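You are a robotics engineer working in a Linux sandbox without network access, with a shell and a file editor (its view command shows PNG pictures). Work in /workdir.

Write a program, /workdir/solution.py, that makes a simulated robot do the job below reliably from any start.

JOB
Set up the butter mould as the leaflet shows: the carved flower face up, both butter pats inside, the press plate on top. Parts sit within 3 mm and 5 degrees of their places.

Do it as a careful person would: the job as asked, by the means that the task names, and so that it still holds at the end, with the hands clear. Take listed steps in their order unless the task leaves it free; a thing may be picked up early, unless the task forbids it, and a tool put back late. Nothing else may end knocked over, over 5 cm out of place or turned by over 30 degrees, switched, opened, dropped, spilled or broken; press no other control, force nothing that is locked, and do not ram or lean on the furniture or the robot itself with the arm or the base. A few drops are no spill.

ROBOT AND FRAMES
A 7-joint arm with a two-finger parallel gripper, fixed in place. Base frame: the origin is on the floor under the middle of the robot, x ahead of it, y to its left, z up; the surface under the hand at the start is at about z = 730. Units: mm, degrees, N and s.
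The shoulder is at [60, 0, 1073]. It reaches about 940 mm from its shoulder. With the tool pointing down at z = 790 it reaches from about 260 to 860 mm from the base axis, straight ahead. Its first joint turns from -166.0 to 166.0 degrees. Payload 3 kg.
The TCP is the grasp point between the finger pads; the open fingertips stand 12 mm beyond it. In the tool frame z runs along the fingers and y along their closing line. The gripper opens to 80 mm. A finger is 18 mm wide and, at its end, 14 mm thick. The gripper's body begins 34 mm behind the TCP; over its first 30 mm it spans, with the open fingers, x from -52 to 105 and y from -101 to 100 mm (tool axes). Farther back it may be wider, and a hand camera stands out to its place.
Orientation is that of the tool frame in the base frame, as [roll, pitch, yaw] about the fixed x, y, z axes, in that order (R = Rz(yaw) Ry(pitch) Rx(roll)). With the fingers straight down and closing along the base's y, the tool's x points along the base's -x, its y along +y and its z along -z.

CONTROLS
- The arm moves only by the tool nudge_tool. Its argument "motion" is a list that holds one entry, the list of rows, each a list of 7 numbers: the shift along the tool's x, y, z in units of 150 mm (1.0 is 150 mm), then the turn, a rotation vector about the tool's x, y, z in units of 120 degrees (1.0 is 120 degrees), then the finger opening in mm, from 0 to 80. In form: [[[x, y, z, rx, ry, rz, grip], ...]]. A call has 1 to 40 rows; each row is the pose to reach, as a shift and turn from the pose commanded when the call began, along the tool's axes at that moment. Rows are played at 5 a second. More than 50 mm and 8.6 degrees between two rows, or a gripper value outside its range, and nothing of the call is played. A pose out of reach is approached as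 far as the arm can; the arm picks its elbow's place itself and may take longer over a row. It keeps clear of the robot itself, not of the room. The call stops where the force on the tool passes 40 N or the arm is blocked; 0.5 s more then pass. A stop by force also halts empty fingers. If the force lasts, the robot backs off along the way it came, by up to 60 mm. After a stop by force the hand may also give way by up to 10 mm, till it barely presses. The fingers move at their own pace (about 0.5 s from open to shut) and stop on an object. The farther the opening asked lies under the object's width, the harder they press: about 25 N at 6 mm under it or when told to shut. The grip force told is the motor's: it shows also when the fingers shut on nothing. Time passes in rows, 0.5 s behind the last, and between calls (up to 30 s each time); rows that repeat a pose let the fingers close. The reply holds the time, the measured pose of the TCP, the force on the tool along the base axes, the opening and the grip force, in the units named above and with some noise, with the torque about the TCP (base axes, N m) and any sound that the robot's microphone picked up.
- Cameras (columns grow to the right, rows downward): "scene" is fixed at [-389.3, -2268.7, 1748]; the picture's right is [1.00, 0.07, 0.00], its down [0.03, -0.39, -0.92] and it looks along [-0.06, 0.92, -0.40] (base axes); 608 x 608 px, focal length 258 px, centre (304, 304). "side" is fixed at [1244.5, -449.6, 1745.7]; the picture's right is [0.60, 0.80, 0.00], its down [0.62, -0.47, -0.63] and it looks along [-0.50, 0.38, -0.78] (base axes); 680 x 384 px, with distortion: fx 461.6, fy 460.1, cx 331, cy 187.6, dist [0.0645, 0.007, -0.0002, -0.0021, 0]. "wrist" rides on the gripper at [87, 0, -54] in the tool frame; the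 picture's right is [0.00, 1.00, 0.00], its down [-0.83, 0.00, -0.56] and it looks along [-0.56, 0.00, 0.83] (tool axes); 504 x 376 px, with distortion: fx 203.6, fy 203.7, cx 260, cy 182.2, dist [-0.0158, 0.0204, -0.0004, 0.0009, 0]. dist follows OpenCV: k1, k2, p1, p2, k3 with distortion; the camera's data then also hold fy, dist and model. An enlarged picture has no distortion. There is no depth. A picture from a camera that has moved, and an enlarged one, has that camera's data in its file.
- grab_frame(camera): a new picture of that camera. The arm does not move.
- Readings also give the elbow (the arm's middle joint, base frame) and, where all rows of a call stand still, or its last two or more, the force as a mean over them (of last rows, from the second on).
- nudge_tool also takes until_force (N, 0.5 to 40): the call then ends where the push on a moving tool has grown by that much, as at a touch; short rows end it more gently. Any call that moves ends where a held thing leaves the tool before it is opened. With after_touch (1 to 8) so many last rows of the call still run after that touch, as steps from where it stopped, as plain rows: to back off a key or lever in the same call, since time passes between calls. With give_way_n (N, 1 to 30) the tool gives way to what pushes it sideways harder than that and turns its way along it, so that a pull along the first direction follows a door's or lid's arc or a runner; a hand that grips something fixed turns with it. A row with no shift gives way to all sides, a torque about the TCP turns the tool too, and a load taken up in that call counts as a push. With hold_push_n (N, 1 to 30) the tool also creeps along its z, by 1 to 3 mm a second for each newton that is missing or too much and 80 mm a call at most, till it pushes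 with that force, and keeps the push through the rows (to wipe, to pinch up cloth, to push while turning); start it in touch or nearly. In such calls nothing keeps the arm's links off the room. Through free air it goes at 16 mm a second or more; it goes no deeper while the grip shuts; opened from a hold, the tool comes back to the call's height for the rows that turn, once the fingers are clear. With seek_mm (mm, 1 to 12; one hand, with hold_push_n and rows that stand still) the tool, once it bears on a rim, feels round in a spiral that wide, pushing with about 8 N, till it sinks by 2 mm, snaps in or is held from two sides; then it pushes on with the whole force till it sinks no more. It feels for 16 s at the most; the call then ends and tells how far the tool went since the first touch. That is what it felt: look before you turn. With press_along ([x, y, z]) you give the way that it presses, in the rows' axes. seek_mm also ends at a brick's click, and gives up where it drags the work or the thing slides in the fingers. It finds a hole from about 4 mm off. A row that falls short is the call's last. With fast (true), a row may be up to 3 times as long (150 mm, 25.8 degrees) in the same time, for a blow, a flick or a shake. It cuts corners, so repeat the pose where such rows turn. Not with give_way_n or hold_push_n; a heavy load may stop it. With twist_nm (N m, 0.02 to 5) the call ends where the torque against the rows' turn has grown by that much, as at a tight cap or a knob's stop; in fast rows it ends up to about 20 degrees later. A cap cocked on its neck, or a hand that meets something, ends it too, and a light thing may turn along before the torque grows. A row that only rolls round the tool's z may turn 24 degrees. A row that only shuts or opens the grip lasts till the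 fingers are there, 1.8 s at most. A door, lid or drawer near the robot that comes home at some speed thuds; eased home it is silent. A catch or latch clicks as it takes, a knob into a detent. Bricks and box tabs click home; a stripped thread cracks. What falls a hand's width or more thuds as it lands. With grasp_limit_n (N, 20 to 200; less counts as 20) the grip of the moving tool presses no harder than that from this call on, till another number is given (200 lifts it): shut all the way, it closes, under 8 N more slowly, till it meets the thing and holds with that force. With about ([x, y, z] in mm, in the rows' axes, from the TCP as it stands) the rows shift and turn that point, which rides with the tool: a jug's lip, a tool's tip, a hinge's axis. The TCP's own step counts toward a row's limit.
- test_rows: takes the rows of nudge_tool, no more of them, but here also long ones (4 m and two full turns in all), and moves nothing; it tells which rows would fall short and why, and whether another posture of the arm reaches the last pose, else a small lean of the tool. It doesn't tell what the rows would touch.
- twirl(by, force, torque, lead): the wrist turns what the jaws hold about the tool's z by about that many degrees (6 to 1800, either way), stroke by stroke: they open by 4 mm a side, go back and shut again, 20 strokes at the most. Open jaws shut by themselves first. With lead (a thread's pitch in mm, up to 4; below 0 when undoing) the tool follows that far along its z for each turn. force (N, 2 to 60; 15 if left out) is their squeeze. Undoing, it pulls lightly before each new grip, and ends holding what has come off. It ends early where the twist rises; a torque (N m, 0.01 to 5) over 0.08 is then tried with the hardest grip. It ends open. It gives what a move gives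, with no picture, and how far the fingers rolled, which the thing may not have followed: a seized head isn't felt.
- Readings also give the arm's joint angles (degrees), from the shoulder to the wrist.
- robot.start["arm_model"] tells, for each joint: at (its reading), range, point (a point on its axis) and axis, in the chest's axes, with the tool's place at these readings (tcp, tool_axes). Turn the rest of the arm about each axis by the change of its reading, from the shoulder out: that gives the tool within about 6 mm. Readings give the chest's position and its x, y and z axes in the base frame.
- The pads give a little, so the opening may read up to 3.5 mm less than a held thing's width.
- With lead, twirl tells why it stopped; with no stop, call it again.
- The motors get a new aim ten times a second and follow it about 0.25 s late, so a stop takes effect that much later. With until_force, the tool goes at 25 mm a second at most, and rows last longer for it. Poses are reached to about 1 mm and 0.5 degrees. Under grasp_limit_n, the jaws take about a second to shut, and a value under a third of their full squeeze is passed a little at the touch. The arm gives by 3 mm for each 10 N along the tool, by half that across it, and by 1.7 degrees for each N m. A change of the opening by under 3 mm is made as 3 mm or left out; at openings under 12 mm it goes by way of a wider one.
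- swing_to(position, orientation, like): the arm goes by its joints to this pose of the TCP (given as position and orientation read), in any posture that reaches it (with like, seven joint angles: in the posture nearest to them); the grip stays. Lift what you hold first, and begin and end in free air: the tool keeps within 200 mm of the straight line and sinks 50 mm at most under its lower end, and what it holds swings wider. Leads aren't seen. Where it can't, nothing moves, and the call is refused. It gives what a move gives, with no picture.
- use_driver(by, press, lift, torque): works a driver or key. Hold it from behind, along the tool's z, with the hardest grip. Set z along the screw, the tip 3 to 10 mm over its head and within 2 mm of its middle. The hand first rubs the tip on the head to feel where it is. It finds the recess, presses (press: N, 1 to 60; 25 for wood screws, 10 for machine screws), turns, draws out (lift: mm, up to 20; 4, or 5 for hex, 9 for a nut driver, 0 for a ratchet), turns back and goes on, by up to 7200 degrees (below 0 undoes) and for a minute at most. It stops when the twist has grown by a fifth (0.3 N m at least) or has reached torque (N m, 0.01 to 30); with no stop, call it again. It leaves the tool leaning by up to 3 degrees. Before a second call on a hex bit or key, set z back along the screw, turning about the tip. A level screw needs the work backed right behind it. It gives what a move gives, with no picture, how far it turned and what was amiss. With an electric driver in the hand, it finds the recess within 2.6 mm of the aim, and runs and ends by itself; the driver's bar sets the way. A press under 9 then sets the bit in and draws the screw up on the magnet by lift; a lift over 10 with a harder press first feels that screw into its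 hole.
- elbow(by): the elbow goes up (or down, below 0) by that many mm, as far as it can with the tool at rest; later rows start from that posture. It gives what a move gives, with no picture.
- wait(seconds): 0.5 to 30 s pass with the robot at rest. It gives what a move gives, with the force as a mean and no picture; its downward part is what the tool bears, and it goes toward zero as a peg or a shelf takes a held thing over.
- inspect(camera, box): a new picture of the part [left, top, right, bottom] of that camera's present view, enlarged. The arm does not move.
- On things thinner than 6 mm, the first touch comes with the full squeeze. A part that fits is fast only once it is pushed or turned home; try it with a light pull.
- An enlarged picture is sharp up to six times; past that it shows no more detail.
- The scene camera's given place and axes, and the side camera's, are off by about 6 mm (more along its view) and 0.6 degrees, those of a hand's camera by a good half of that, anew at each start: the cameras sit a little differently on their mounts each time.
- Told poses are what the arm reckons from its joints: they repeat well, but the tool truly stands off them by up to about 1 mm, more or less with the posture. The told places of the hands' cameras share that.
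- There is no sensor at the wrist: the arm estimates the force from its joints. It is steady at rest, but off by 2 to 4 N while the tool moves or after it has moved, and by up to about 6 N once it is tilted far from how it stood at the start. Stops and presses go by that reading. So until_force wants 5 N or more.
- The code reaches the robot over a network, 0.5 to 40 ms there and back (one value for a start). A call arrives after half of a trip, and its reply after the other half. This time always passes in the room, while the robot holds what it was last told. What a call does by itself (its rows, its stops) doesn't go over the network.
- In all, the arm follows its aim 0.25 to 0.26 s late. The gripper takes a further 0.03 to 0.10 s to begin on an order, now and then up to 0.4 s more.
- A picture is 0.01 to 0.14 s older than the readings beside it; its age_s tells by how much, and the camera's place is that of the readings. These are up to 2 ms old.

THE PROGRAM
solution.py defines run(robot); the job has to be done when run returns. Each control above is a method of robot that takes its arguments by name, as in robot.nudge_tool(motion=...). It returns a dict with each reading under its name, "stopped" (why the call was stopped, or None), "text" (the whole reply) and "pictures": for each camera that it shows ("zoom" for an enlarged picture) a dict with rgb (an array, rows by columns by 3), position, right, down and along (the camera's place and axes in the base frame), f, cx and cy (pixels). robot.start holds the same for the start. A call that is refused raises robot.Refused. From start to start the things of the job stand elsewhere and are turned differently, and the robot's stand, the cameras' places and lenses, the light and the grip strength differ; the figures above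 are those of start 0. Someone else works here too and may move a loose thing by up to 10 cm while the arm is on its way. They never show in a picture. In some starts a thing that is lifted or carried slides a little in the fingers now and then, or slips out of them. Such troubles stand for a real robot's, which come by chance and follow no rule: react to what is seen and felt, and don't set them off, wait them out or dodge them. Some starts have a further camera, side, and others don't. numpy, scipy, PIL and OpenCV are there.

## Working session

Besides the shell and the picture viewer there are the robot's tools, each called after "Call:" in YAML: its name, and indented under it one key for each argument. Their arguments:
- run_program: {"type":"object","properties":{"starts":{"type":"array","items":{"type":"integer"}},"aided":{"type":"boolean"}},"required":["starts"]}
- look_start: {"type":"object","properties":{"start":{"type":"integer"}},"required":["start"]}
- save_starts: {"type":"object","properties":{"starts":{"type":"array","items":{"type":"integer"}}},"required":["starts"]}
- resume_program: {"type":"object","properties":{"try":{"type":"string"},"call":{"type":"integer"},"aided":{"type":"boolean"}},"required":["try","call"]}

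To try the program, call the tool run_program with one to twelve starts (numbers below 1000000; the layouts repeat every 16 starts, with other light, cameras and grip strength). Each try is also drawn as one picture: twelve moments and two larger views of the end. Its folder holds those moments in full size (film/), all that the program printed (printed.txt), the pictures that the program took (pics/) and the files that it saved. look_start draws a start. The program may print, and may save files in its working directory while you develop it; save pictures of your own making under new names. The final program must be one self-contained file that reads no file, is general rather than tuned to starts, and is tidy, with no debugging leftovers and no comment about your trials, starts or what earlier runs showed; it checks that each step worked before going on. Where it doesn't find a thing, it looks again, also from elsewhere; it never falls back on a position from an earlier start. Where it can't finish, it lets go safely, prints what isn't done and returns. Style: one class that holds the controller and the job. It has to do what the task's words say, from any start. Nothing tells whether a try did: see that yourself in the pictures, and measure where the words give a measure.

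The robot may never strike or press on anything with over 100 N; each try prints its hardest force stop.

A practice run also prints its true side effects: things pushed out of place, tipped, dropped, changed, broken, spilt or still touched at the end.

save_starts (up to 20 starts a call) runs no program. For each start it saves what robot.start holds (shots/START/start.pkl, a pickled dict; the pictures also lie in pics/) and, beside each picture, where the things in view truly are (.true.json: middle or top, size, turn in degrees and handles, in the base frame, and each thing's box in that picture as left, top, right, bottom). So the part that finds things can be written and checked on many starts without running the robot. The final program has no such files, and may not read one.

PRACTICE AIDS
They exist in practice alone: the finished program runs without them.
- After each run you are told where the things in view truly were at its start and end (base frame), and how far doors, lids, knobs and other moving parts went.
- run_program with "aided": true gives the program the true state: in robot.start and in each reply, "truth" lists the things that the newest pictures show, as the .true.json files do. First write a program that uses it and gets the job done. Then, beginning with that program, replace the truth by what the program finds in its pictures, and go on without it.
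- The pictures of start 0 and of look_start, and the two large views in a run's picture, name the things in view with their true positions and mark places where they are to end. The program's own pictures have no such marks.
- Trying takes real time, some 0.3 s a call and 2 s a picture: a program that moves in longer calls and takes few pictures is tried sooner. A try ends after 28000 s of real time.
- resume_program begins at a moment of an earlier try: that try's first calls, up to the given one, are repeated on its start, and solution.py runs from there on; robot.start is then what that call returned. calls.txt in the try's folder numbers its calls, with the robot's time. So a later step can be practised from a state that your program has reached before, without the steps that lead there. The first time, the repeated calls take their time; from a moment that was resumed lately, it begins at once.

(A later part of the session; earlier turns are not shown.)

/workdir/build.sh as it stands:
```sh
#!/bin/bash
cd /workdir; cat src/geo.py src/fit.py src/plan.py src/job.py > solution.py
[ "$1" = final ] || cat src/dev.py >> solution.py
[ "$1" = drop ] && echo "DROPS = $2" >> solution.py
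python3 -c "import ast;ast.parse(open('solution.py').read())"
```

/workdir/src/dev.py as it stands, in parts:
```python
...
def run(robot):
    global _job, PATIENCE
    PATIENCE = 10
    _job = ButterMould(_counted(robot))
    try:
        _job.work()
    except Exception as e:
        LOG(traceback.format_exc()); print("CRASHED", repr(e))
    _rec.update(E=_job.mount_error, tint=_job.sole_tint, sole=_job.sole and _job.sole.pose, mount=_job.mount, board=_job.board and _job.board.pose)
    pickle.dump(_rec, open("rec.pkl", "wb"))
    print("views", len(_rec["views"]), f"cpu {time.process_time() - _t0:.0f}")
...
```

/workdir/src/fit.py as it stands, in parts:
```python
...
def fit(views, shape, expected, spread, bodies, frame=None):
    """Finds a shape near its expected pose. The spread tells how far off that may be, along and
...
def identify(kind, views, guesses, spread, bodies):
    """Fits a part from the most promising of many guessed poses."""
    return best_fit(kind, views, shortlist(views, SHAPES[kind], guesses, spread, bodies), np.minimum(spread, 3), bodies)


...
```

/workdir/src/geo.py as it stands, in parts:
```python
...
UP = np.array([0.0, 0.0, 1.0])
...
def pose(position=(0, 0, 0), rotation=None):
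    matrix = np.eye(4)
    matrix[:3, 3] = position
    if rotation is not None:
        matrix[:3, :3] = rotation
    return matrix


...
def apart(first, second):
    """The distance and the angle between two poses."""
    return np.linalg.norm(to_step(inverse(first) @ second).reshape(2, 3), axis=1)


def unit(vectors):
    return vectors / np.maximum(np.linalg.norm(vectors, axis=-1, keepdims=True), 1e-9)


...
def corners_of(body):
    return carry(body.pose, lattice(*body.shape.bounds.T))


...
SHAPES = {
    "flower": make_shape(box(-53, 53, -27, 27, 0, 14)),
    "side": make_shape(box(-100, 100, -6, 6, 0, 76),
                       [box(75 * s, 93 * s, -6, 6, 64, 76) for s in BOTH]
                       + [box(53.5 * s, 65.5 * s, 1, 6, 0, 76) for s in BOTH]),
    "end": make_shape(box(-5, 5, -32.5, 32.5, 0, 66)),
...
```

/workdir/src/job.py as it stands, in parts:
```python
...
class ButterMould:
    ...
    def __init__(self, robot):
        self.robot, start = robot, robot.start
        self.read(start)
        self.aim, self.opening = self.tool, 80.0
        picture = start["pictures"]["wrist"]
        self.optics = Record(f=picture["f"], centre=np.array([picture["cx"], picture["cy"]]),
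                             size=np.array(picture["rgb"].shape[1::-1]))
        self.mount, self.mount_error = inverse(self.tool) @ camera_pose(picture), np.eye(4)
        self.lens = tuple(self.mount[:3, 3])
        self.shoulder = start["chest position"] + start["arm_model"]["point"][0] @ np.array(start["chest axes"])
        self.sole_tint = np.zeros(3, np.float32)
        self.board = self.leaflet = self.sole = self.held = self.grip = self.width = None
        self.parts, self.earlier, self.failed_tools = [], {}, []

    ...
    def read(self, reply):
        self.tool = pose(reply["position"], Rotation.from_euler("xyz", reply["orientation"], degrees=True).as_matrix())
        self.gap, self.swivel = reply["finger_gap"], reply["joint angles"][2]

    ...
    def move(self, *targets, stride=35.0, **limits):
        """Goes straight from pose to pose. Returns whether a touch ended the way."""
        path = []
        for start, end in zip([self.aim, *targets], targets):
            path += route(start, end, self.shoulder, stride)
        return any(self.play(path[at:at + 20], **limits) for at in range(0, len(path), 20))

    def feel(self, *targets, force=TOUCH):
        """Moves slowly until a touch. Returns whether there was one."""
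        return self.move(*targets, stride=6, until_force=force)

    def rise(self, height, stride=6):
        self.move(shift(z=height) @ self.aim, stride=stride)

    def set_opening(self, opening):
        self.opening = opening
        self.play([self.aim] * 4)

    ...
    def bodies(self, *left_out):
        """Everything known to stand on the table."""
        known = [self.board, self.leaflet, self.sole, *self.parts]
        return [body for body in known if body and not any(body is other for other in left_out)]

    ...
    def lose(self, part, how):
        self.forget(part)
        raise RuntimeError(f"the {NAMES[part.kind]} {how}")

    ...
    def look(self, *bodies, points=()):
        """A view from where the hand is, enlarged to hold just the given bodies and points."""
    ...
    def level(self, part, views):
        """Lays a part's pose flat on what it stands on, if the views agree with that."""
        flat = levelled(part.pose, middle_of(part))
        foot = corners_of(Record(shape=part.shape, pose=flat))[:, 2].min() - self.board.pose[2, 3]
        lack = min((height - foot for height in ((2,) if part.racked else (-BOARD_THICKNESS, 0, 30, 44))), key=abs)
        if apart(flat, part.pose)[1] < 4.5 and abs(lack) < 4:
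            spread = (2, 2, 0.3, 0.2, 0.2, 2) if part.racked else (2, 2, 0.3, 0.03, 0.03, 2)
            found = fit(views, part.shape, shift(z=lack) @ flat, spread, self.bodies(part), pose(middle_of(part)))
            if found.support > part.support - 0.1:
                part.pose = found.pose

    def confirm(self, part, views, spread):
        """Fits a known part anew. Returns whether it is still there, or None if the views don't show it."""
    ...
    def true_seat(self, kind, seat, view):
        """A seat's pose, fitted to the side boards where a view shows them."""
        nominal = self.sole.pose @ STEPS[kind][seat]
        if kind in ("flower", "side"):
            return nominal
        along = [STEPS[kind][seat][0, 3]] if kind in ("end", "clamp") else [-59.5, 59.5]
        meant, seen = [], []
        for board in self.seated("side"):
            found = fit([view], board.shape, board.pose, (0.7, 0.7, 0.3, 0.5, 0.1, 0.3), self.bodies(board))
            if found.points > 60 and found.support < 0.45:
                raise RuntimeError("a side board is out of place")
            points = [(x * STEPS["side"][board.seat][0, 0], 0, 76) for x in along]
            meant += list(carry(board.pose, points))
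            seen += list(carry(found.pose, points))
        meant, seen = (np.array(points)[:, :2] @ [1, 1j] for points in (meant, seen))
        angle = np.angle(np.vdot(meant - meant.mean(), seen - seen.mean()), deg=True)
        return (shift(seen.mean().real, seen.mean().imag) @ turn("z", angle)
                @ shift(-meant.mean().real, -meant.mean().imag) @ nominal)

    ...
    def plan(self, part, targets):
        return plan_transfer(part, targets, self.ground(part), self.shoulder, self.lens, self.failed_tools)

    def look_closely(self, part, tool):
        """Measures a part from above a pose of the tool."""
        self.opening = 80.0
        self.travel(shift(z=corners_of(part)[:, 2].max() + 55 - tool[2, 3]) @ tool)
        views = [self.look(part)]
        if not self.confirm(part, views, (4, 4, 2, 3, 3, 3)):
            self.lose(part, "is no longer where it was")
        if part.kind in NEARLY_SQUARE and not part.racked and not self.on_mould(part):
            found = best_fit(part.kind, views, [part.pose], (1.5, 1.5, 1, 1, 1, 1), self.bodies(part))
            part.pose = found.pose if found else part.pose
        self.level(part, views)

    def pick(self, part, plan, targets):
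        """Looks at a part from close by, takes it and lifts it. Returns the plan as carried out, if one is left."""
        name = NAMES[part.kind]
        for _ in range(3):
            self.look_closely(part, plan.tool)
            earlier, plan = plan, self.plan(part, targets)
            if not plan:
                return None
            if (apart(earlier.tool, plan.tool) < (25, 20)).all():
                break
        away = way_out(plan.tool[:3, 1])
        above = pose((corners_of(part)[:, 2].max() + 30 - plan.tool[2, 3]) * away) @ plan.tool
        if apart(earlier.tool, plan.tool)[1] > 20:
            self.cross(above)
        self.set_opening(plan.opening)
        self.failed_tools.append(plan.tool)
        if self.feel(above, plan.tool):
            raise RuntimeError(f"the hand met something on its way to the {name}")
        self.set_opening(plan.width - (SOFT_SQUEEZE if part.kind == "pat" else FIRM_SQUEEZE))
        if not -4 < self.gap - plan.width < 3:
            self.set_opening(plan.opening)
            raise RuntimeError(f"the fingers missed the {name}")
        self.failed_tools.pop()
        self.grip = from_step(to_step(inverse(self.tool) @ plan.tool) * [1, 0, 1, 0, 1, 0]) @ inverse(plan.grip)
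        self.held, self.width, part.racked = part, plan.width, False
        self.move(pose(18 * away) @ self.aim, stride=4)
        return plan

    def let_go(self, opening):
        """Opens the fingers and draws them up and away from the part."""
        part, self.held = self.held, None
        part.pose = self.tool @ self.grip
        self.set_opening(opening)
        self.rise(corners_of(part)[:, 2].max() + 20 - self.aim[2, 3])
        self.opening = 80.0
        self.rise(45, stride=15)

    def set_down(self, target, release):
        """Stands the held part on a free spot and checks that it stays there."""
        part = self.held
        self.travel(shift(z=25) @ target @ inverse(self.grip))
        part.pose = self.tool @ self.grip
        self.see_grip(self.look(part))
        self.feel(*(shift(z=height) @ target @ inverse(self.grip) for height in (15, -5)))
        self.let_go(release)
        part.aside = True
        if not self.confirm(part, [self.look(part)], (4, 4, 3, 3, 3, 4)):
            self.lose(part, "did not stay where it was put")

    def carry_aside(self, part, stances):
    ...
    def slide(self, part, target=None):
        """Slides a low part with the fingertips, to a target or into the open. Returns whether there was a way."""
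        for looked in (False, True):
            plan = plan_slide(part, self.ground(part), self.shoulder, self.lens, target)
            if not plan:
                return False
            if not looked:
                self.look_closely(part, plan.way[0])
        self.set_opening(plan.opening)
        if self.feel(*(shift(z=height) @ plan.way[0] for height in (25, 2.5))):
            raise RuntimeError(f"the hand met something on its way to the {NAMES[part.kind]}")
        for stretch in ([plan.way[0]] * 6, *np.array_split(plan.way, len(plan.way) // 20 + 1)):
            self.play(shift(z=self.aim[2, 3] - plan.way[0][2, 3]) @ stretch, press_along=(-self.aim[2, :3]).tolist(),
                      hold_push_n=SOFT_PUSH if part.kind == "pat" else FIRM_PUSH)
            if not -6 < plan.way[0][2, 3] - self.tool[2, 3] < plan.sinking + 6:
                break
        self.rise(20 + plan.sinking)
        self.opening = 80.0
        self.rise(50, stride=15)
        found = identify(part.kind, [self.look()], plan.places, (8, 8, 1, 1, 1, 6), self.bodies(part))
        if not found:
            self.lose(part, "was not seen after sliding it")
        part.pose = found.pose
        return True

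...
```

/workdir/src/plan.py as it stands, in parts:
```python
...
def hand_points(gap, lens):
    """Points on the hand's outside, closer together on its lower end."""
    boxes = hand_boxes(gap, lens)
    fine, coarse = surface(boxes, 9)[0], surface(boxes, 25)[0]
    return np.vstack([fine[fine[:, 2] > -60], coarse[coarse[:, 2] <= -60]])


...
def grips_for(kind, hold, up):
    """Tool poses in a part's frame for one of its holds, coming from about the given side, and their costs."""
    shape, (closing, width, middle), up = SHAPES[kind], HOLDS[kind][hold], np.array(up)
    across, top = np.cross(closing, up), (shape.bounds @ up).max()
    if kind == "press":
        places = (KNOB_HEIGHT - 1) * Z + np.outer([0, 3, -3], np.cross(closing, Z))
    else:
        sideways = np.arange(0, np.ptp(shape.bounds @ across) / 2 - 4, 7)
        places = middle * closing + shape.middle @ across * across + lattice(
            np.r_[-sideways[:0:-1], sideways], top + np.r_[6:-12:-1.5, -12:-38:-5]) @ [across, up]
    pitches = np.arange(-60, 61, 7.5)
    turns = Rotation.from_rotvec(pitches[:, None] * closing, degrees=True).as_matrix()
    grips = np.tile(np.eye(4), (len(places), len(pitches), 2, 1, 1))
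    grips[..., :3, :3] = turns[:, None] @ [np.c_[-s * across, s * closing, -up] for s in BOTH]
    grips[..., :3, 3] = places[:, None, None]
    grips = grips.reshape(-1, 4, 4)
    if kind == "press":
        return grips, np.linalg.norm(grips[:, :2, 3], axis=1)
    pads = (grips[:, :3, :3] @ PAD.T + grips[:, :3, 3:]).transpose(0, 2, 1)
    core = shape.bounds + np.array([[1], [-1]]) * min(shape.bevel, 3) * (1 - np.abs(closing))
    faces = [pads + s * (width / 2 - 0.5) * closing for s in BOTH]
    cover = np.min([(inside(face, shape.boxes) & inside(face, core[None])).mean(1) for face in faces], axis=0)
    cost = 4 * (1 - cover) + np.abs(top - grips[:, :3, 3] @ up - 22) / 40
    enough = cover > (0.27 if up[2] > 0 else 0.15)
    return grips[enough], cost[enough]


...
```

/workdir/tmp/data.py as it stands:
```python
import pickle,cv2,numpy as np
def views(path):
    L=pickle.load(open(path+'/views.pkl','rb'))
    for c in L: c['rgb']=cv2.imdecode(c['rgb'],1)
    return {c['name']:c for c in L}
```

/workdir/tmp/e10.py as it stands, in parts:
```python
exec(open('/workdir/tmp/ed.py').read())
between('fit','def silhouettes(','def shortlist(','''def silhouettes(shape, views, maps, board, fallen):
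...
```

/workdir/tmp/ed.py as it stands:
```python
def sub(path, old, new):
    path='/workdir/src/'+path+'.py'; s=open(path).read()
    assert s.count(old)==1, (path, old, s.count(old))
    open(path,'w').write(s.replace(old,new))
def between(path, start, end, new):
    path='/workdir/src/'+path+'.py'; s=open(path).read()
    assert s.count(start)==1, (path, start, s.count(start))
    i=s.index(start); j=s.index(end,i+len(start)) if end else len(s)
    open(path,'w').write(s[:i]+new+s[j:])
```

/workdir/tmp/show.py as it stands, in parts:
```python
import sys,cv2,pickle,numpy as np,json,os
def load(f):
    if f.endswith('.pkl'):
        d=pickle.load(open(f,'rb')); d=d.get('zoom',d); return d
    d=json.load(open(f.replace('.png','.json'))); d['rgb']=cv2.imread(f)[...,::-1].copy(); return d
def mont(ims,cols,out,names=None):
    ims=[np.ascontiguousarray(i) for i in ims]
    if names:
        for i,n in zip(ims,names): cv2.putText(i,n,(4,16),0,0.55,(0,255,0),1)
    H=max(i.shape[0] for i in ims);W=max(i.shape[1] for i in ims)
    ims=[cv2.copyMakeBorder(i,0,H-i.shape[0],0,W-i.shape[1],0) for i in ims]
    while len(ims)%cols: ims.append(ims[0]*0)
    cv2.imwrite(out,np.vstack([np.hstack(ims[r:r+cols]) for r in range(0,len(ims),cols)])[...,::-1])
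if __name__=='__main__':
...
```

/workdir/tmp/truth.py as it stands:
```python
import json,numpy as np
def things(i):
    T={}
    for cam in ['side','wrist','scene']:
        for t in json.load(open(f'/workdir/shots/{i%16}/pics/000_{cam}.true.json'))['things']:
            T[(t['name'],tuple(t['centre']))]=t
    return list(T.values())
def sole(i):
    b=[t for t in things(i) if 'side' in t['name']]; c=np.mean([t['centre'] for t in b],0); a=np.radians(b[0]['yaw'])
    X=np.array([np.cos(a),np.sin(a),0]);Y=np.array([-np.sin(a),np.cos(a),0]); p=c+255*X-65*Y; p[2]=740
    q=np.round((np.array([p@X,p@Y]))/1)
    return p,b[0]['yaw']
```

View /workdir/tmp/a.png

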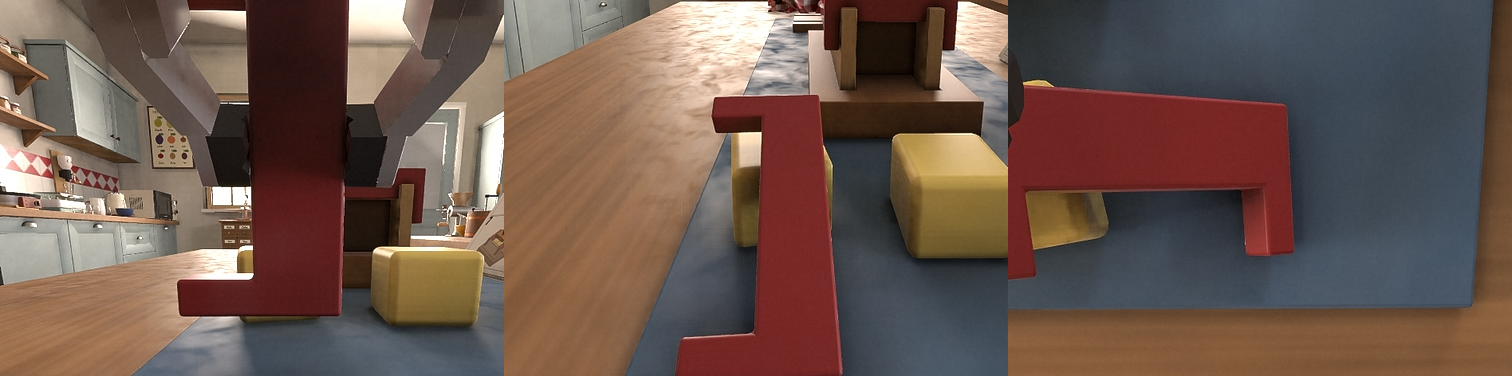

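```bash
cd /workdir && export OMP_NUM_THREADS=1; grep -v "fit#.* v \[.*,\|^> find_loose\|misfit" runs/026_start16/log.txt | grep -B14 "^! see_work" | cut -c1-190
```

```text
      fit#218 end v [92] [-59.27   4.11  89.26   3.04  -0.24   0.  ] d [ 0.27  3.77  0.81  2.98 -0.11 -0.  ] s=0.95 e=0.17 n=63
      fit#219 mould v [92] d [-0.    0.06 -0.33 -0.19  0.03 -0.09] s=0.84 e=0.36 n=549
      fit#220 side v [92] [ -0.28 -33.89  20.2   -0.07   0.01   0.03] d [-0.28  0.11  0.2  -0.07  0.01  0.03] s=0.86 e=0.28 n=196
      fit#221 side v [92] [  0.47  34.39  19.96  -0.01  -0.52 179.9 ] d [-0.47 -0.39 -0.04 -0.33  0.01 -0.09] s=0.93 e=0.21 n=131
< see_work seat [-59.41   0.11  30.     0.     0.    -0.61] grip [ -0.61 -16.6   43.61 -11.58  11.55  89.65]
> lower   t=571 call=306 cpu=130
    play 11 u [-60.15 -16.18 130.92] err [ 15.19  -0.19 -58.45] gap=10.0 g=24.2 F=[0.6, 3.0, -2.6] str=649 J=[20, 47, -17, 78, 14, 72, 0] stopped in row 2: the force on the tool changed by a
< lower False [-59.32   0.67  87.41   0.32  -0.33   0.12]
    play 7 [-60.17 -16.57 159.12] err [ 0.44 -0.   -0.51] gap=10.0 g=23.9 F=[0.3, 2.6, -2.3] str=650 J=[20, 44, -17, 78, 14, 75, 1] 
    play 5 u [-60.25 -19.47 157.51] err [ 0.15  0.02 -0.86] gap=10.0 g=24.3 F=[0.9, 1.5, -2.1] str=625 J=[22, 40, -18, 86, 14, 65, 1] 
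      fit#222 end v [93] [-59.19   1.86 116.39   5.99  -0.22  -0.9 ] d [ 0.05  0.38  0.5   0.07 -0.07 -0.05] s=0.93 e=0.19 n=66
      fit#223 end v [93] [-59.2    1.3  117.08   4.4   -0.21  -0.89] d [ 0.04 -0.1   1.25 -1.52 -0.06 -0.04] s=0.91 e=0.18 n=64
      fit#224 mould v [93] d [-0.18 -0.11 -0.5  -0.12 -0.02 -0.15] s=0.74 e=0.41 n=594
      fit#225 side v [93] [ -0.08 -33.46  20.02   0.05  -0.01  -0.  ] d [-0.08  0.54  0.02  0.05 -0.01 -0.  ] s=0.43 e=0.53 n=209
! see_work: RuntimeError('a side board is out of place')
--
      fit#277 end v [116] [-59.28  -0.97 102.72  -6.95   0.03   0.35] d [ 0.1   0.81 -0.43 -1.05 -0.04  0.09] s=0.98 e=0.16 n=84
      fit#278 mould v [116] d [-0.17 -0.42 -0.38  0.1  -0.05 -0.03] s=0.81 e=0.37 n=595
      fit#279 side v [116] [  0.12 -34.23  20.18  -0.1    0.02  -0.1 ] d [ 0.12 -0.23  0.18 -0.1   0.02 -0.1 ] s=0.84 e=0.35 n=198
      fit#280 side v [116] [ -0.46  33.81  20.28  -0.    -0.03 179.96] d [ 0.46  0.19  0.28 -0.02  0.   -0.04] s=0.89 e=0.24 n=178
< see_work seat [-59.66  -0.08  30.     0.     0.     0.52] grip [-0.68  0.4  45.27 -0.82  0.84 90.26]
    play 20 u [-61.42   3.91 143.01] err [-0.4  -0.46  0.17] gap=10.0 g=24.6 F=[1.0, -0.3, 0.1] str=639 J=[11, 43, -4, 82, 4, 62, 6] 
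    play 20 u [-61.14   5.8  139.01] err [-0.6  -0.75 -0.73] gap=10.0 g=24.5 F=[0.8, -1.7, -0.7] str=634 J=[11, 43, -4, 83, 3, 60, 6] 
    play 20 u [-60.5    1.8  133.61] err [-0.33 -0.61 -0.11] gap=10.0 g=24.3 F=[-0.1, -0.8, -0.6] str=616 J=[11, 40, -4, 89, 3, 53, 6] 
    play 5 u [-60.08   0.01 132.52] err [ 0.31 -0.26 -0.24] gap=10.0 g=24.1 F=[0.6, 0.4, -0.7] str=613 J=[11, 40, -4, 90, 3, 52, 6] 
      fit#281 end v [117] [-59.58  -0.12  86.22   0.18  -0.15   0.77] d [-0.24  0.54 -1.02  0.52 -0.08  0.25] s=0.99 e=0.17 n=75
      fit#282 end v [117] [-59.57   1.45  85.88   0.79  -0.17   0.76] d [-0.21  2.11 -1.36  1.13 -0.11  0.24] s=0.99 e=0.14 n=77
      fit#283 mould v [117] d [-0.01 -0.19 -0.44  0.17  0.06  0.01] s=0.69 e=0.49 n=554
      fit#284 mould v [117] d [-0.   -0.21 -0.42  0.16  0.06  0.02] s=0.69 e=0.49 n=553
      fit#285 side v [117] [ -0.86 -34.65  19.9   -0.08   0.01  -0.12] d [-0.86 -0.65 -0.1  -0.08  0.01 -0.12] s=0.40 e=0.58 n=166
! see_work: RuntimeError('a side board is out of place')
```

```bash
cd /workdir && export OMP_NUM_THREADS=1; python3 tmp/rec.py 026_start16 2 279 285 221 225
```

```text
(no output)
```

View /workdir/tmp/a.png

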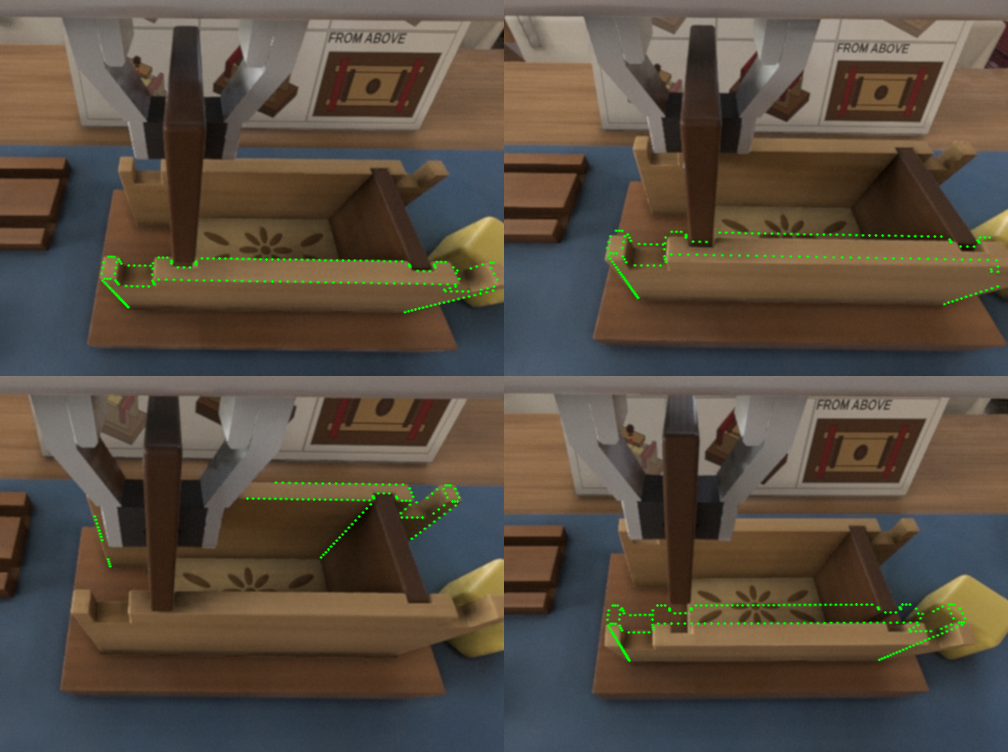

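```bash
cd /workdir && export OMP_NUM_THREADS=1; cat > tmp/e11.py <<'E'
exec(open('/workdir/tmp/ed.py').read())
sub('job','''            spread = (2, 2, 0.3, 0.2, 0.2, 2) if part.racked else (2, 2, 0.3, 0.03, 0.03, 2)''',
 '''            spread = (2, 2, 0.3, 0.2, 0.2, 2) if part.racked else (2, 2, 0.03, 0.03, 0.03, 2)''')
sub('job','''            if found.support > part.support - 0.1:
                part.pose = found.pose
''','''            if found.support > part.support - (0.25 if lack > 0 else 0.1):
                part.pose = found.pose
''')
sub('job','''        found = identify(part.kind, [self.look()], plan.places, (8, 8, 1, 1, 1, 6), self.bodies(part))
        if not found:
            self.lose(part, "was not seen after sliding it")
        part.pose = found.pose
''','''        views = [self.look(*(Record(shape=part.shape, pose=place) for place in plan.places))]
        found = identify(part.kind, views, plan.places, (8, 8, 1, 1, 1, 6), self.bodies(part))
        if not found:
            self.lose(part, "was not seen after sliding it")
        part.pose, part.support = found.pose, found.support
        self.level(part, views)
''')
sub('job','''        if not self.confirm(part, [self.look(part)], (4, 4, 3, 3, 3, 4)):
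            self.lose(part, "did not stay where it was put")
''','''        views = [self.look(part)]
        if not self.confirm(part, views, (4, 4, 3, 3, 3, 4)):
            self.lose(part, "did not stay where it was put")
        self.level(part, views)
''')
between('job','    def let_go(','    def set_down(','''    def let_go(self, opening, away=UP):
        """Opens the fingers, draws them off the part in a direction, and lifts the hand."""
        part, self.held = self.held, None
        part.pose = self.tool @ self.grip
        self.set_opening(opening)
        for direction in (away, UP):
            distance = ((corners_of(part) - self.aim[:3, 3]) @ direction).max() + 20
            if distance > 2:
                self.move(pose(distance * direction) @ self.aim, stride=6)
        self.opening = 80.0
        self.rise(45, stride=15)

''')
sub('job','''        self.let_go(release)
        part.aside''','''        self.let_go(release, unit(np.maximum(self.tool[:3, :3] @ self.way_back, (-1, -1, 0.05))))
        part.aside''')
sub('job','''        self.held, self.width, part.racked = part, plan.width, False
''','''        self.held, self.width, self.way_back, part.racked = part, plan.width, away @ self.tool[:3, :3], False
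''')
sub('job',"self.held = self.grip = self.width = None","self.held = self.grip = self.width = self.way_back = None")
sub('job',"        if self.feel(above, plan.tool):","        if self.feel(above, plan.tool) and apart(self.tool, plan.tool)[0] > 2.5:")
sub('job','''            found = fit([view], board.shape, board.pose, (0.7, 0.7, 0.3, 0.5, 0.1, 0.3), self.bodies(board))
''','''            found = fit([view], board.shape, board.pose, (0.7, 0.7, 0.3, 0.5, 0.1, 0.3), self.bodies(board))
            if found.support < 0.6:
                found = fit([view], board.shape, board.pose, (0.7, 0.5, 0.3, 1.3, 0.1, 0.3), self.bodies(board), board.pose)
''')
sub('plan',"else 0.15)","else 0.11)")
sub('dev',"PATIENCE = 10","PATIENCE = 16")
E
python3 tmp/e11.py && ./build.sh drop "dict(end=1, clamp=1, side=1, flower=1, pat=1, press=1)"; cat > tmp/t36.py <<'E'
exec(open('/workdir/tmp/lib.py').read())
for kind,hold,up,half in(('end',1,(1.,0,0),5),('clamp',3,(1.,0,0),8),('side',1,(0,1.,0),6),('flower',0,(0,0,-1.),0)):
    g,c=grips_for(kind,hold,up); up=np.array(up); bottom=(SHAPES[kind].bounds@up).min()
    hp=hand_points(80,(87.,0,-54.)); h=((g[:,:3,:3]@hp.T+g[:,:3,3:]).transpose(0,2,1)@up).min(1)-bottom
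    tilt=np.round(np.degrees(np.arccos(np.clip(-g[:,:3,2]@up,-1,1))),1)
    print(kind,[(t,round(float(c[(tilt==t)&(h>1.2)].min(initial=99)),1),round(float(h[tilt==t].max()),1)) for t in np.unique(tilt).tolist()])
E
python3 tmp/t36.py
```

```text
end [(0.0, 3.3, 4.0), (7.5, 3.3, 2.9), (15.0, 3.7, 2.1), (22.5, 3.8, 1.5), (30.0, 99.0, 1.1), (37.5, 99.0, 1.0), (45.0, 99.0, 1.2), (52.5, 4.0, 1.6), (60.0, 99.0, -6.0)]
clamp [(0.0, 1.8, 10.0), (7.5, 1.8, 8.9), (15.0, 2.2, 8.1), (22.5, 2.2, 7.5), (30.0, 2.6, 7.1), (37.5, 2.7, 7.0), (45.0, 2.8, 7.2), (52.5, 2.4, 7.6), (60.0, 99.0, -0.0)]
side [(0.0, 2.4, 6.0), (7.5, 2.9, 4.9), (15.0, 3.3, 4.1), (22.5, 3.4, 3.5), (30.0, 3.6, 3.1), (37.5, 3.6, 3.0), (45.0, 3.6, 3.2), (52.5, 3.8, 3.6), (60.0, 99.0, -4.0)]
flower [(0.0, 2.3, 8.0), (7.5, 2.5, 6.9), (15.0, 2.5, 6.1), (22.5, 3.0, 5.5), (30.0, 3.1, 5.1), (37.5, 3.1, 5.0), (45.0, 3.2, 5.2), (52.5, 3.1, 5.6), (60.0, 99.0, -2.0)]
```

```bash
cd /workdir && export OMP_NUM_THREADS=1; python3 - <<'E'
exec(open('/workdir/tmp/ed.py').read())
sub('plan',"np.r_[6:-12:-1.5, -12:-38:-5]","np.r_[7.5, 6.5, 5.5, 4.5:-12:-1.5, -12:-38:-5]")
E
python3 tmp/t36.py | head -1;  ./build.sh drop "dict(end=1, clamp=1, side=1, flower=1, pat=1, press=1)"
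```

```text
end [(0.0, 3.3, 5.5), (7.5, 3.3, 4.4), (15.0, 3.7, 3.6), (22.5, 4.0, 3.0), (30.0, 4.0, 2.6), (37.5, 4.0, 2.5), (45.0, 4.1, 2.7), (52.5, 4.0, 3.1), (60.0, 99.0, -5.5)]
```

Call:
run_program:
  starts: [16,17,19,22]

```text
start 16: the program ran to its end; ended at 4346 s after 1788 calls; force stops 0; side effects: none; picture: runs/027_start16/film.png
truly, at the start (base frame, mm): carved flower plate middle [855.0, -140.0, 747.0], turned 170.0 degrees; grooved side board middle [787.0, 295.0, 780.0], turned -90.0 degrees; dark end board middle [685.0, 358.0, 775.0], turned -90.0 degrees; red clamp middle [591.0, -194.0, 756.0], turned 22.0 degrees; butter pat middle [663.0, -246.0, 761.0], turned -107.0 degrees; grooved side board middle [843.0, 295.0, 780.0], turned -90.0 degrees; dark end board middle [685.0, 302.0, 775.0], turned -90.0 degrees; red clamp middle [669.0, -343.0, 761.0], turned -132.0 degrees; butter pat middle [750.0, -144.0, 761.0], turned -141.0 degrees; knobbed press plate middle [824.0, -301.0, 767.0], turned -14.0 degrees
truly, at the end (base frame, mm): carved flower plate middle [751.0, 40.0, 777.0], turned -90.0 degrees; grooved side board middle [785.0, 38.0, 798.0], turned -91.0 degrees; dark end board middle [749.0, -20.0, 803.0], turned -91.0 degrees; red clamp middle [640.0, -102.0, 748.0], turned -2.0 degrees; butter pat middle [663.0, -246.0, 761.0], turned -107.0 degrees; grooved side board middle [717.0, 39.0, 798.0], turned -91.0 degrees; dark end board middle [751.0, 98.0, 803.0], turned 89.0 degrees; red clamp middle [469.0, -287.0, 756.0], turned -135.0 degrees; butter pat middle [750.0, -144.0, 761.0], turned -141.0 degrees; knobbed press plate middle [824.0, -301.0, 767.0], turned -14.0 degrees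; breakfast tray middle [585.0, -250.0, 580.0], turned -90.0 degrees; inner cover middle [510.0, -278.0, 447.0], turned -90.0 degrees; butter mould sole middle [751.0, 40.0, 758.0], turned -91.0 degrees
truly, parts that move: pink tartlet box right side turns from 90 (shut) to 0 (open) degrees: 0 at the start, 0 to 0 on the way, 0 at the end
Setback: the flower plate was dropped for practice.
Setback: the side board was dropped for practice.
Setback: the end board was dropped for practice.
Setback: the clamp was dropped for practice.
Setback: the clamp would not go in.
Setback: the clamp would not go in.
Setback: the clamp would not go in.
Setback: the clamp would not go in.
Setback: the clamp would not go in.
Setback: the clamp would not go in.
Setback: the clamp would not go in.
Setback: the clamp would not go in.
Setback: the clamp would not go in.
Setback: the clamp would not go in.
Setback: the clamp would not go in.
Setback: the clamp would not go in.
Not done: clamp, butter pat, press plate
views 481 cpu 378

start 17: the program ran to its end; ended at 1412 s after 524 calls; force stops 0; side effects: none; picture: runs/027_start17/film.png
truly, at the start (base frame, mm): carved flower plate middle [647.0, 470.0, 747.0], turned -45.0 degrees; grooved side board middle [277.0, 765.0, 780.0], turned -45.0 degrees; dark end board middle [160.0, 738.0, 775.0], turned -45.0 degrees; red clamp middle [527.0, 257.0, 761.0], turned -111.0 degrees; butter pat middle [513.0, 377.0, 761.0], turned 130.0 degrees; grooved side board middle [316.0, 805.0, 780.0], turned -45.0 degrees; dark end board middle [200.0, 698.0, 775.0], turned -45.0 degrees; red clamp middle [717.0, 297.0, 761.0], turned 119.0 degrees; butter pat middle [558.0, 441.0, 761.0], turned -109.0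 degrees; knobbed press plate middle [783.0, 399.0, 767.0], turned 167.0 degrees; butter mould sole middle [431.0, 559.0, 758.0], turned -45.0 degrees; blue work board middle [438.0, 566.0, 743.0], turned -45.0 degrees; breakfast tray middle [520.0, 237.0, 580.0], turned -45.0 degrees
truly, at the end (base frame, mm): carved flower plate middle [431.0, 559.0, 777.0], turned 136.0 degrees; grooved side board middle [400.0, 568.0, 790.0], turned -47.0 degrees; dark end board middle [160.0, 738.0, 775.0], turned -45.0 degrees; red clamp middle [527.0, 257.0, 761.0], turned -111.0 degrees; butter pat middle [513.0, 377.0, 761.0], turned 130.0 degrees; grooved side board middle [316.0, 805.0, 780.0], turned -45.0 degrees; dark end board middle [200.0, 698.0, 775.0], turned -45.0 degrees; red clamp middle [717.0, 297.0, 761.0], turned 119.0 degrees; butter pat middle [558.0, 441.0, 761.0], turned -109.0 degrees; knobbed press plate middle [783.0, 399.0, 767.0], turned 167.0 degrees; butter mould sole middle [431.0, 559.0, 758.0], turned -45.0 degrees; blue work board middle [438.0, 566.0, 743.0], turned -45.0 degrees; butter mould leaflet middle [655.0, 735.0, 863.0], turned -46.0 degrees
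Setback: the flower plate was dropped for practice.
Setback: the side board was dropped for practice.
Setback: the mould was not found.
Setback: the mould was not found.
Setback: the mould was not found.
Setback: the mould was not found.
Setback: the mould was not found.
Setback: the mould was not found.
Setback: the mould was not found.
Setback: the mould was not found.
Setback: the mould was not found.
Setback: the mould was not found.
Setback: the mould was not found.
Setback: the mould was not found.
Setback: the mould was not found.
Setback: the mould was not found.
Not done: side board, end board, clamp, butter pat, press plate
views 210 cpu 786

start 19: the program ran to its end; ended at 3938 s after 1671 calls; force stops 0; side effects: none; picture: runs/027_start19/film.png
truly, at the start (base frame, mm): carved flower plate middle [682.0, 435.0, 747.0], turned -45.0 degrees; grooved side board middle [313.0, 730.0, 780.0], turned -45.0 degrees; dark end board middle [196.0, 702.0, 775.0], turned -45.0 degrees; red clamp middle [588.0, 320.0, 766.0], turned 40.0 degrees; butter pat middle [498.0, 266.0, 751.0], turned -145.0 degrees; grooved side board middle [352.0, 769.0, 780.0], turned -45.0 degrees; dark end board middle [235.0, 663.0, 775.0], turned -45.0 degrees; red clamp middle [679.0, 240.0, 766.0], turned -45.0 degrees; butter pat middle [626.0, 371.0, 761.0], turned -45.0 degrees; knobbed press plate middle [817.0, 378.0, 767.0], turned -49.0 degrees; breakfast tray middle [555.0, 202.0, 580.0], turned -45.0 degrees
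truly, at the end (base frame, mm): carved flower plate middle [466.0, 522.0, 777.0], turned 135.0 degrees; grooved side board middle [491.0, 546.0, 798.0], turned -45.0 degrees; dark end board middle [508.0, 480.0, 803.0], turned -45.0 degrees; red clamp middle [352.0, 325.0, 756.0], turned 135.0 degrees; butter pat middle [498.0, 266.0, 751.0], turned -145.0 degrees; grooved side board middle [443.0, 497.0, 798.0], turned -45.0 degrees; dark end board middle [424.0, 563.0, 803.0], turned -45.0 degrees; red clamp middle [654.0, 285.0, 748.0], turned 158.0 degrees; butter pat middle [626.0, 371.0, 761.0], turned -45.0 degrees; knobbed press plate middle [817.0, 377.0, 767.0], turned -49.0 degrees; butter mould sole middle [466.0, 522.0, 758.0], turned -45.0 degrees; blue work board middle [474.0, 530.0, 743.0], turned -45.0 degrees; breakfast tray middle [555.0, 202.0, 580.0], turned -45.0 degrees; yellow hive body middle [404.0, 432.0, 484.0], turned -45.0 degrees; grey work board middle [378.0, 407.0, 440.0], turned -45.0 degrees
Setback: the flower plate was dropped for practice.
Setback: the side board was dropped for practice.
Setback: the side board would not go in.
Setback: the side board would not go in.
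Setback: the end board was dropped for practice.
Setback: the clamp was dropped for practice.
Setback: the clamp would not go in.
Setback: the clamp would not go in.
Setback: the clamp would not go in.
Setback: the clamp would not go in.
Setback: the clamp would not go in.
Setback: the clamp would not go in.
Setback: the clamp would not go in.
Setback: the clamp would not go in.
Setback: the clamp would not go in.
Setback: the clamp would not go in.
Not done: clamp, butter pat, press plate
views 448 cpu 347

start 22: the program ran to its end; ended at 1679 s after 809 calls; force stops 0; side effects: none; picture: runs/027_start22/film.png
truly, at the start (base frame, mm): carved flower plate middle [728.0, -14.0, 747.0], turned 89.0 degrees; grooved side board middle [687.0, 445.0, 780.0], turned -90.0 degrees; dark end board middle [585.0, 508.0, 775.0], turned -90.0 degrees; red clamp middle [535.0, -106.0, 761.0], turned 117.0 degrees; butter pat middle [568.0, -20.0, 761.0], turned 11.0 degrees; grooved side board middle [743.0, 445.0, 780.0], turned -90.0 degrees; dark end board middle [585.0, 452.0, 775.0], turned -90.0 degrees; red clamp middle [620.0, -142.0, 766.0], turned -2.0 degrees; butter pat middle [655.0, -30.0, 761.0], turned -90.0 degrees; knobbed press plate middle [713.0, -195.0, 767.0], turned 61.0 degrees; butter mould sole middle [650.0, 190.0, 758.0], turned -90.0 degrees; blue work board middle [660.0, 190.0, 743.0], turned -90.0 degrees
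truly, at the end (base frame, mm): carved flower plate middle [650.0, 189.0, 777.0], turned -90.0 degrees; grooved side board middle [684.0, 189.0, 798.0], turned -90.0 degrees; dark end board middle [650.0, 130.0, 803.0], turned -90.0 degrees; red clamp middle [535.0, -107.0, 761.0], turned 117.0 degrees; butter pat middle [568.0, -20.0, 761.0], turned 11.0 degrees; grooved side board middle [616.0, 189.0, 798.0], turned -90.0 degrees; dark end board middle [621.0, 343.0, 760.0], turned 90.0 degrees; red clamp middle [620.0, -142.0, 766.0], turned -2.0 degrees; butter pat middle [654.0, -30.0, 761.0], turned -89.0 degrees; knobbed press plate middle [713.0, -195.0, 766.0], turned 61.0 degrees; blue work board middle [660.0, 190.0, 743.0], turned -90.0 degrees; butter mould sole middle [650.0, 190.0, 758.0], turned -90.0 degrees; butter mould leaflet middle [933.0, 95.0, 863.0], turned -92.0 degrees; checked napkin middle [572.0, 747.0, 752.0], its own corners [[527.0, 823.0, 746.0], [492.0, 693.0, 730.0], [648.0, 642.0, 730.0], [658.0, 776.0, 730.0]], 29% lying open; blue t-shirt middle [753.0, 736.0, 762.0], its own corners (two of the hem, then the upper outer ends) [[728.0, 735.0, 737.0], [758.0, 720.0, 732.0], [814.0, 652.0, 731.0], [749.0, 824.0, 731.0]], the middle of its top edge [797.0, 765.0, 731.0], 20% lying open
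truly, parts that move: pink tartlet box right side turns from 90 (shut) to 0 (open) degrees: 0 at the start, 0 to 0 on the way, 0 at the end
Setback: the flower plate was dropped for practice.
Setback: the side board was dropped for practice.
Setback: the side board would not go in.
Setback: the end board was dropped for practice.
Setback: the end board is no longer where it was.
Setback: the end board is no longer where it was.
Setback: the end board is no longer where it was.
Setback: the end board is no longer where it was.
Setback: the end board is no longer where it was.
Setback: the end board is no longer where it was.
Setback: the end board is no longer where it was.
Setback: the end board is no longer where it was.
Setback: the end board is no longer where it was.
Setback: the end board is no longer where it was.
Setback: the end board is no longer where it was.
Setback: the end board is no longer where it was.
Not done: end board, clamp, butter pat, press plate
views 231 cpu 575
```

```bash
cd /workdir && for s in 16 19 22; do echo == $s; grep -v "misfit\|    play" runs/027_start$s/log.txt | sed -n '/side board was dropped/,/> advance end/p' | grep "^< find_loose\|^< pick\|^! pick\|^! set_d\|^< slide\|^< carry\|^< lower\|^! insert\|^> advance" | cut -c1-150 | head -24; done
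```

```text
== 16
! insert: RuntimeError('the side board was dropped for practice')
< find_loose side [-207.81   22.76   99.98   -0.55  175.71   -0.51] mid [774.17 243.8  802.35] s=0.84 c=0.92 e=0.57 n=1601
> advance side t=297 call=165 cpu=140
< carry_aside False
< pick gap=11.8 at [773.76 246.84 839.65 125.84 124.86  -5.59]
< carry_aside True
> advance side t=361 call=180 cpu=192
< pick gap=11.8 at [844.23 295.02 746.31  -0.4   -0.63 -90.45]
< lower True [  0.11 -33.27  21.34   0.22   0.21   0.19]
> advance side t=421 call=214 cpu=196
< pick gap=11.8 at [493.51 289.77 829.7   70.05  68.79 -70.05]
< carry_aside True
> advance side t=461 call=231 cpu=201
< pick gap=11.8 at [492.01 251.81 729.7    0.     0.   -90.33]
< lower True [ -0.35  34.01  19.29   1.06  -0.23 179.93]
> advance end t=516 call=265 cpu=203
== 19
! insert: RuntimeError('the side board was dropped for practice')
< find_loose side [-218.67  -36.42   29.24   -2.05  123.75  124.33] mid [313.51 676.99 769.23] s=0.82 c=0.93 e=0.59 n=2393
> advance side t=276 call=153 cpu=137
< pick gap=12.1 at [351.52 768.89 741.46  -0.13  -0.18 -45.15]
< lower True [ -0.39 -33.82  20.89   0.03   0.2    0.05]
> advance side t=359 call=186 cpu=140
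< carry_aside False
< pick gap=75.8 at [285.12 651.77 769.34  39.45  99.52  96.29]
< carry_aside True
> advance side t=438 call=206 cpu=195
< pick gap=12.1 at [ 98.93 534.37 829.39  69.09  69.4  -69.09]
< carry_aside True
> advance side t=485 call=226 cpu=199
< pick gap=12.1 at [294.68 353.78 729.39   0.    -0.   -45.12]
< lower False [  -2.07   34.9    23.76   -0.3     0.04 -179.96]
< lower False [  -1.26   34.53   24.17    0.24    0.05 -180.  ]
< lower False [ -0.1   34.81  24.9   -0.47  -0.16 179.95]
< lower False [  -0.55   34.89   24.39    0.41   -0.02 -179.98]
< lower False [  0.1   34.51  24.58  -0.41  -0.2  179.9 ]
< lower False [  0.22  34.56  24.45  -0.64  -0.27 179.84]
! insert: RuntimeError('the side board would not go in')
> advance side t=643 call=321 cpu=205
< pick gap=12.1 at [ 98.52 496.16 729.39  -0.     0.   -89.43]
< lower False [  -1.69   34.41   23.52    0.19    0.25 -179.98]
== 22
! insert: RuntimeError('the side board was dropped for practice')
< find_loose side [-224.24    4.92   90.03   -2.36  169.2    39.48] mid [672.02 410.7  796.25] s=0.90 c=0.85 e=0.39 n=1641
> advance side t=283 call=158 cpu=130
< pick gap=12.1 at [742.63 446.02 741.82  -0.1   -0.12 -90.04]
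< lower False [ -0.8  -34.55  25.93  -0.    -0.4   -0.  ]
< lower False [ -0.52 -33.35  28.25   0.11  -0.6   -0.23]
< lower False [ -1.06 -34.18  25.19  -0.2   -0.91  -0.27]
! insert: RuntimeError('the side board would not go in')
< find_loose side [-222.52  -36.22   28.38   -1.2   123.05  124.  ] mid [651.03 410.25 768.72] s=0.88 c=0.92 e=0.46 n=1481
> advance side t=450 call=242 cpu=155
< pick gap=12.1 at [393.63 366.69 729.88  -0.    -0.   -44.85]
< lower True [  0.26 -34.26  19.6   -0.27  -0.15  -0.14]
> advance side t=522 call=275 cpu=157
< carry_aside False
< pick gap=75.9 at [612.07 411.81 769.35  67.52  68.82  64.23]
< carry_aside True
> advance side t=600 call=294 cpu=210
< pick gap=12.1 at [ 416.79  397.36  829.88  100.92   41.68 -100.92]
< carry_aside True
> advance side t=648 call=314 cpu=214
< pick gap=12.1 at [410.26 189.95 729.88   0.     0.   -90.19]
< lower True [  0.59  33.85  20.12  -0.13  -0.03 180.  ]
> advance end t=709 call=352 cpu=217
```

```bash
cd /workdir && grep -v "misfit" runs/027_start22/log.txt | sed -n '/> advance side t=283/,/would not go in/p' | grep -v "fit#.* side v" | cut -c1-165 | sed -n '4,44p'
```

```text
> pick side   t=283 call=158 cpu=131
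    play 11 [-254.96   92.58  141.21] err [0.12 0.05 0.23] gap=80.1 g=0.1 F=[-0.2, 1.9, 1.0] str=701 J=[29, 61, 3, 54, 12, 59, -65] 
    play 2 u [-255.15   92.28  132.91] err [-0.13  0.35  0.03] gap=80.1 g=0.0 F=[2.5, -0.8, 1.6] str=700 J=[29, 62, 3, 54, 12, 58, -66] 
< plan cost=2.58 grip=[  7.     0.    68.5   23.49   0.   178.46] w=12 open=36.0 rel=24 target=[ -0. -34.  20.  -0.   0.  -0.]
    play 4 [-255.15   92.28  133.01] err [-0.12  0.24 -0.08] gap=36.1 g=0.1 F=[2.6, -0.7, 1.6] str=700 J=[29, 62, 3, 54, 12, 58, -66] 
    play 12 u [-248.92   91.89   70.11] err [0.11 0.41 0.11] gap=36.1 g=0.0 F=[0.9, 1.0, 0.6] str=701 J=[29, 67, 4, 53, 12, 53, -67] 
    play 4 [-248.92   91.89   70.21] err [ 0.05  0.29 -0.02] gap=12.1 g=20.4 F=[0.9, 1.2, 0.8] str=701 J=[29, 67, 4, 53, 12, 53, -67] 
    play 5 [-249.13   91.89   88.21] err [-0.16  0.2   0.04] gap=12.1 g=20.4 F=[-0.5, 1.0, -1.3] str=700 J=[30, 65, 1, 54, 15, 54, -68] 
< pick gap=12.1 at [742.63 446.02 741.82  -0.1   -0.12 -90.04]
> insert  1 t=325 call=165 cpu=132
    play 17 [  6.43 -37.2  191.12] err [-0.85  0.69 -0.77] gap=12.1 g=20.6 F=[0.3, -0.4, -0.6] str=487 J=[16, 15, 0, 122, 22, 41, -91] 
      fit#168 mould v [49] d [-0.05 -0.3   0.01 -0.02  0.01  0.1 ] s=1.00 e=0.17 n=146
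< see_work seat [  0. -34.  20.  -0.   0.   0.] grip [   7.05    0.26   67.82  -23.46   -0.04 -178.31]
    play 12 u [  6.4  -36.34 120.3 ] err [-0.76  0.1  -0.29] gap=12.1 g=20.6 F=[1.5, -0.3, -1.3] str=487 J=[15, 23, 2, 122, 26, 33, -95] 
      fit#171 mould v [50] d [-0.15  0.29  0.02 -0.04 -0.01  0.05] s=0.99 e=0.16 n=168
< see_work seat [  0. -34.  20.   0.   0.   0.] grip [   7.76    0.22   67.18  -22.31   -0.01 -178.38]
    play 3 u [  7.95 -36.87 103.47] err [ 0.11  0.59 -0.33] gap=12.1 g=20.6 F=[1.1, 0.3, -0.5] str=488 J=[15, 25, 2, 122, 26, 32, -95] 
      fit#174 mould v [51] d [ 0.16 -0.39  0.26 -0.04  0.01 -0.01] s=0.99 e=0.13 n=170
< see_work seat [  0. -34.  20.   0.   0.  -0.] grip [   7.28    0.35   67.94  -23.5    -0.06 -178.23]
    play 20 u [  5.75 -34.86  99.24] err [-0.04  0.01 -0.04] gap=12.1 g=20.1 F=[1.0, 0.1, -2.2] str=490 J=[14, 26, 3, 122, 26, 31, -96] 
    play 20 u [  6.56 -33.76  95.74] err [-0.96  0.23 -1.35] gap=12.1 g=20.4 F=[1.6, 3.5, 1.2] str=491 J=[14, 26, 3, 121, 26, 31, -96] 
    play 1 u [  6.56 -33.76  95.74] err [-1.16  0.11 -1.55] gap=12.1 g=20.0 F=[1.4, 3.7, 1.2] str=491 J=[14, 26, 3, 121, 26, 31, -96] 
      fit#177 mould v [52] d [-0.22  0.27  0.26 -0.05 -0.    0.  ] s=0.99 e=0.17 n=168
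< see_work seat [  0. -34.  20.  -0.   0.   0.] grip [   7.47    0.29   67.75  -23.63   -0.11 -178.22]
> lower   t=345 call=175 cpu=132
    play 2 u [  6.2  -34.26  93.73] err [-3.38  0.28 -8.37] gap=12.1 g=20.1 F=[0.0, 2.4, -0.7] str=492 J=[14, 27, 3, 121, 26, 31, -96] stopped in row 2: the force on
< lower False [ -0.8  -34.55  25.93  -0.    -0.4   -0.  ]
    play 7 [  8.   -34.18 119.93] err [ 1.71 -0.09 -0.58] gap=12.1 g=20.9 F=[1.8, -1.4, -1.7] str=488 J=[14, 23, 3, 122, 25, 33, -95] 
    play 1 u [  8.4  -36.39 119.73] err [ 0.9   0.18 -0.22] gap=12.1 g=20.8 F=[1.7, 0.4, -2.7] str=487 J=[13, 23, 3, 122, 26, 33, -96] 
      fit#180 mould v [53] d [ 0.11  0.27 -0.09 -0.05  0.02  0.09] s=1.00 e=0.18 n=154
< see_work seat [  0. -34.  20.  -0.   0.  -0.] grip [   6.81    0.05   67.09  -26.18   -0.15 -177.9 ]
    play 3 u [  7.37 -36.86 102.88] err [0.6  0.41 0.04] gap=12.1 g=20.3 F=[0.3, 0.3, -2.0] str=488 J=[12, 25, 5, 122, 28, 31, -99] 
      fit#183 mould v [54] d [-0.13 -0.08  0.21 -0.05  0.02 -0.03] s=0.98 e=0.17 n=160
< see_work seat [ -0. -34.  20.  -0.  -0.  -0.] grip [   9.45    0.01   67.72  -26.42   -0.14 -177.89]
    play 20 u [  8.64 -35.46  98.59] err [ 1.13 -0.03  0.05] gap=12.1 g=20.1 F=[1.0, -0.3, -1.4] str=491 J=[11, 26, 5, 122, 29, 31, -99] 
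    play 20 u [  9.05 -34.06  95.19] err [-0.56  0.22 -1.11] gap=12.1 g=20.3 F=[0.1, 1.2, 1.8] str=492 J=[11, 27, 5, 121, 28, 31, -99] 
    play 1 u [  8.95 -34.06  94.79] err [-0.79  0.07 -0.88] gap=12.1 g=20.4 F=[0.2, 1.3, 2.0] str=492 J=[11, 27, 5, 121, 28, 31, -99] 
      fit#186 mould v [55] d [-0.06 -0.12  0.04 -0.04  0.03 -0.01] s=0.98 e=0.18 n=160
< see_work seat [  0. -34.  20.  -0.  -0.   0.] grip [   9.41    0.29   65.47  -25.45   -0.13 -177.93]
    play 6 [  9.89 -33.45 116.56] err [ 0.77 -0.45  0.63] gap=12.1 g=20.5 F=[0.2, 0.6, -3.3] str=490 J=[11, 24, 5, 122, 28, 33, -98] 
    play 1 u [  9.48 -36.25 117.26] err [0.13 0.04 0.19] gap=12.1 g=20.4 F=[1.5, 0.8, -1.3] str=488 J=[12, 24, 4, 122, 27, 33, -97] 
```

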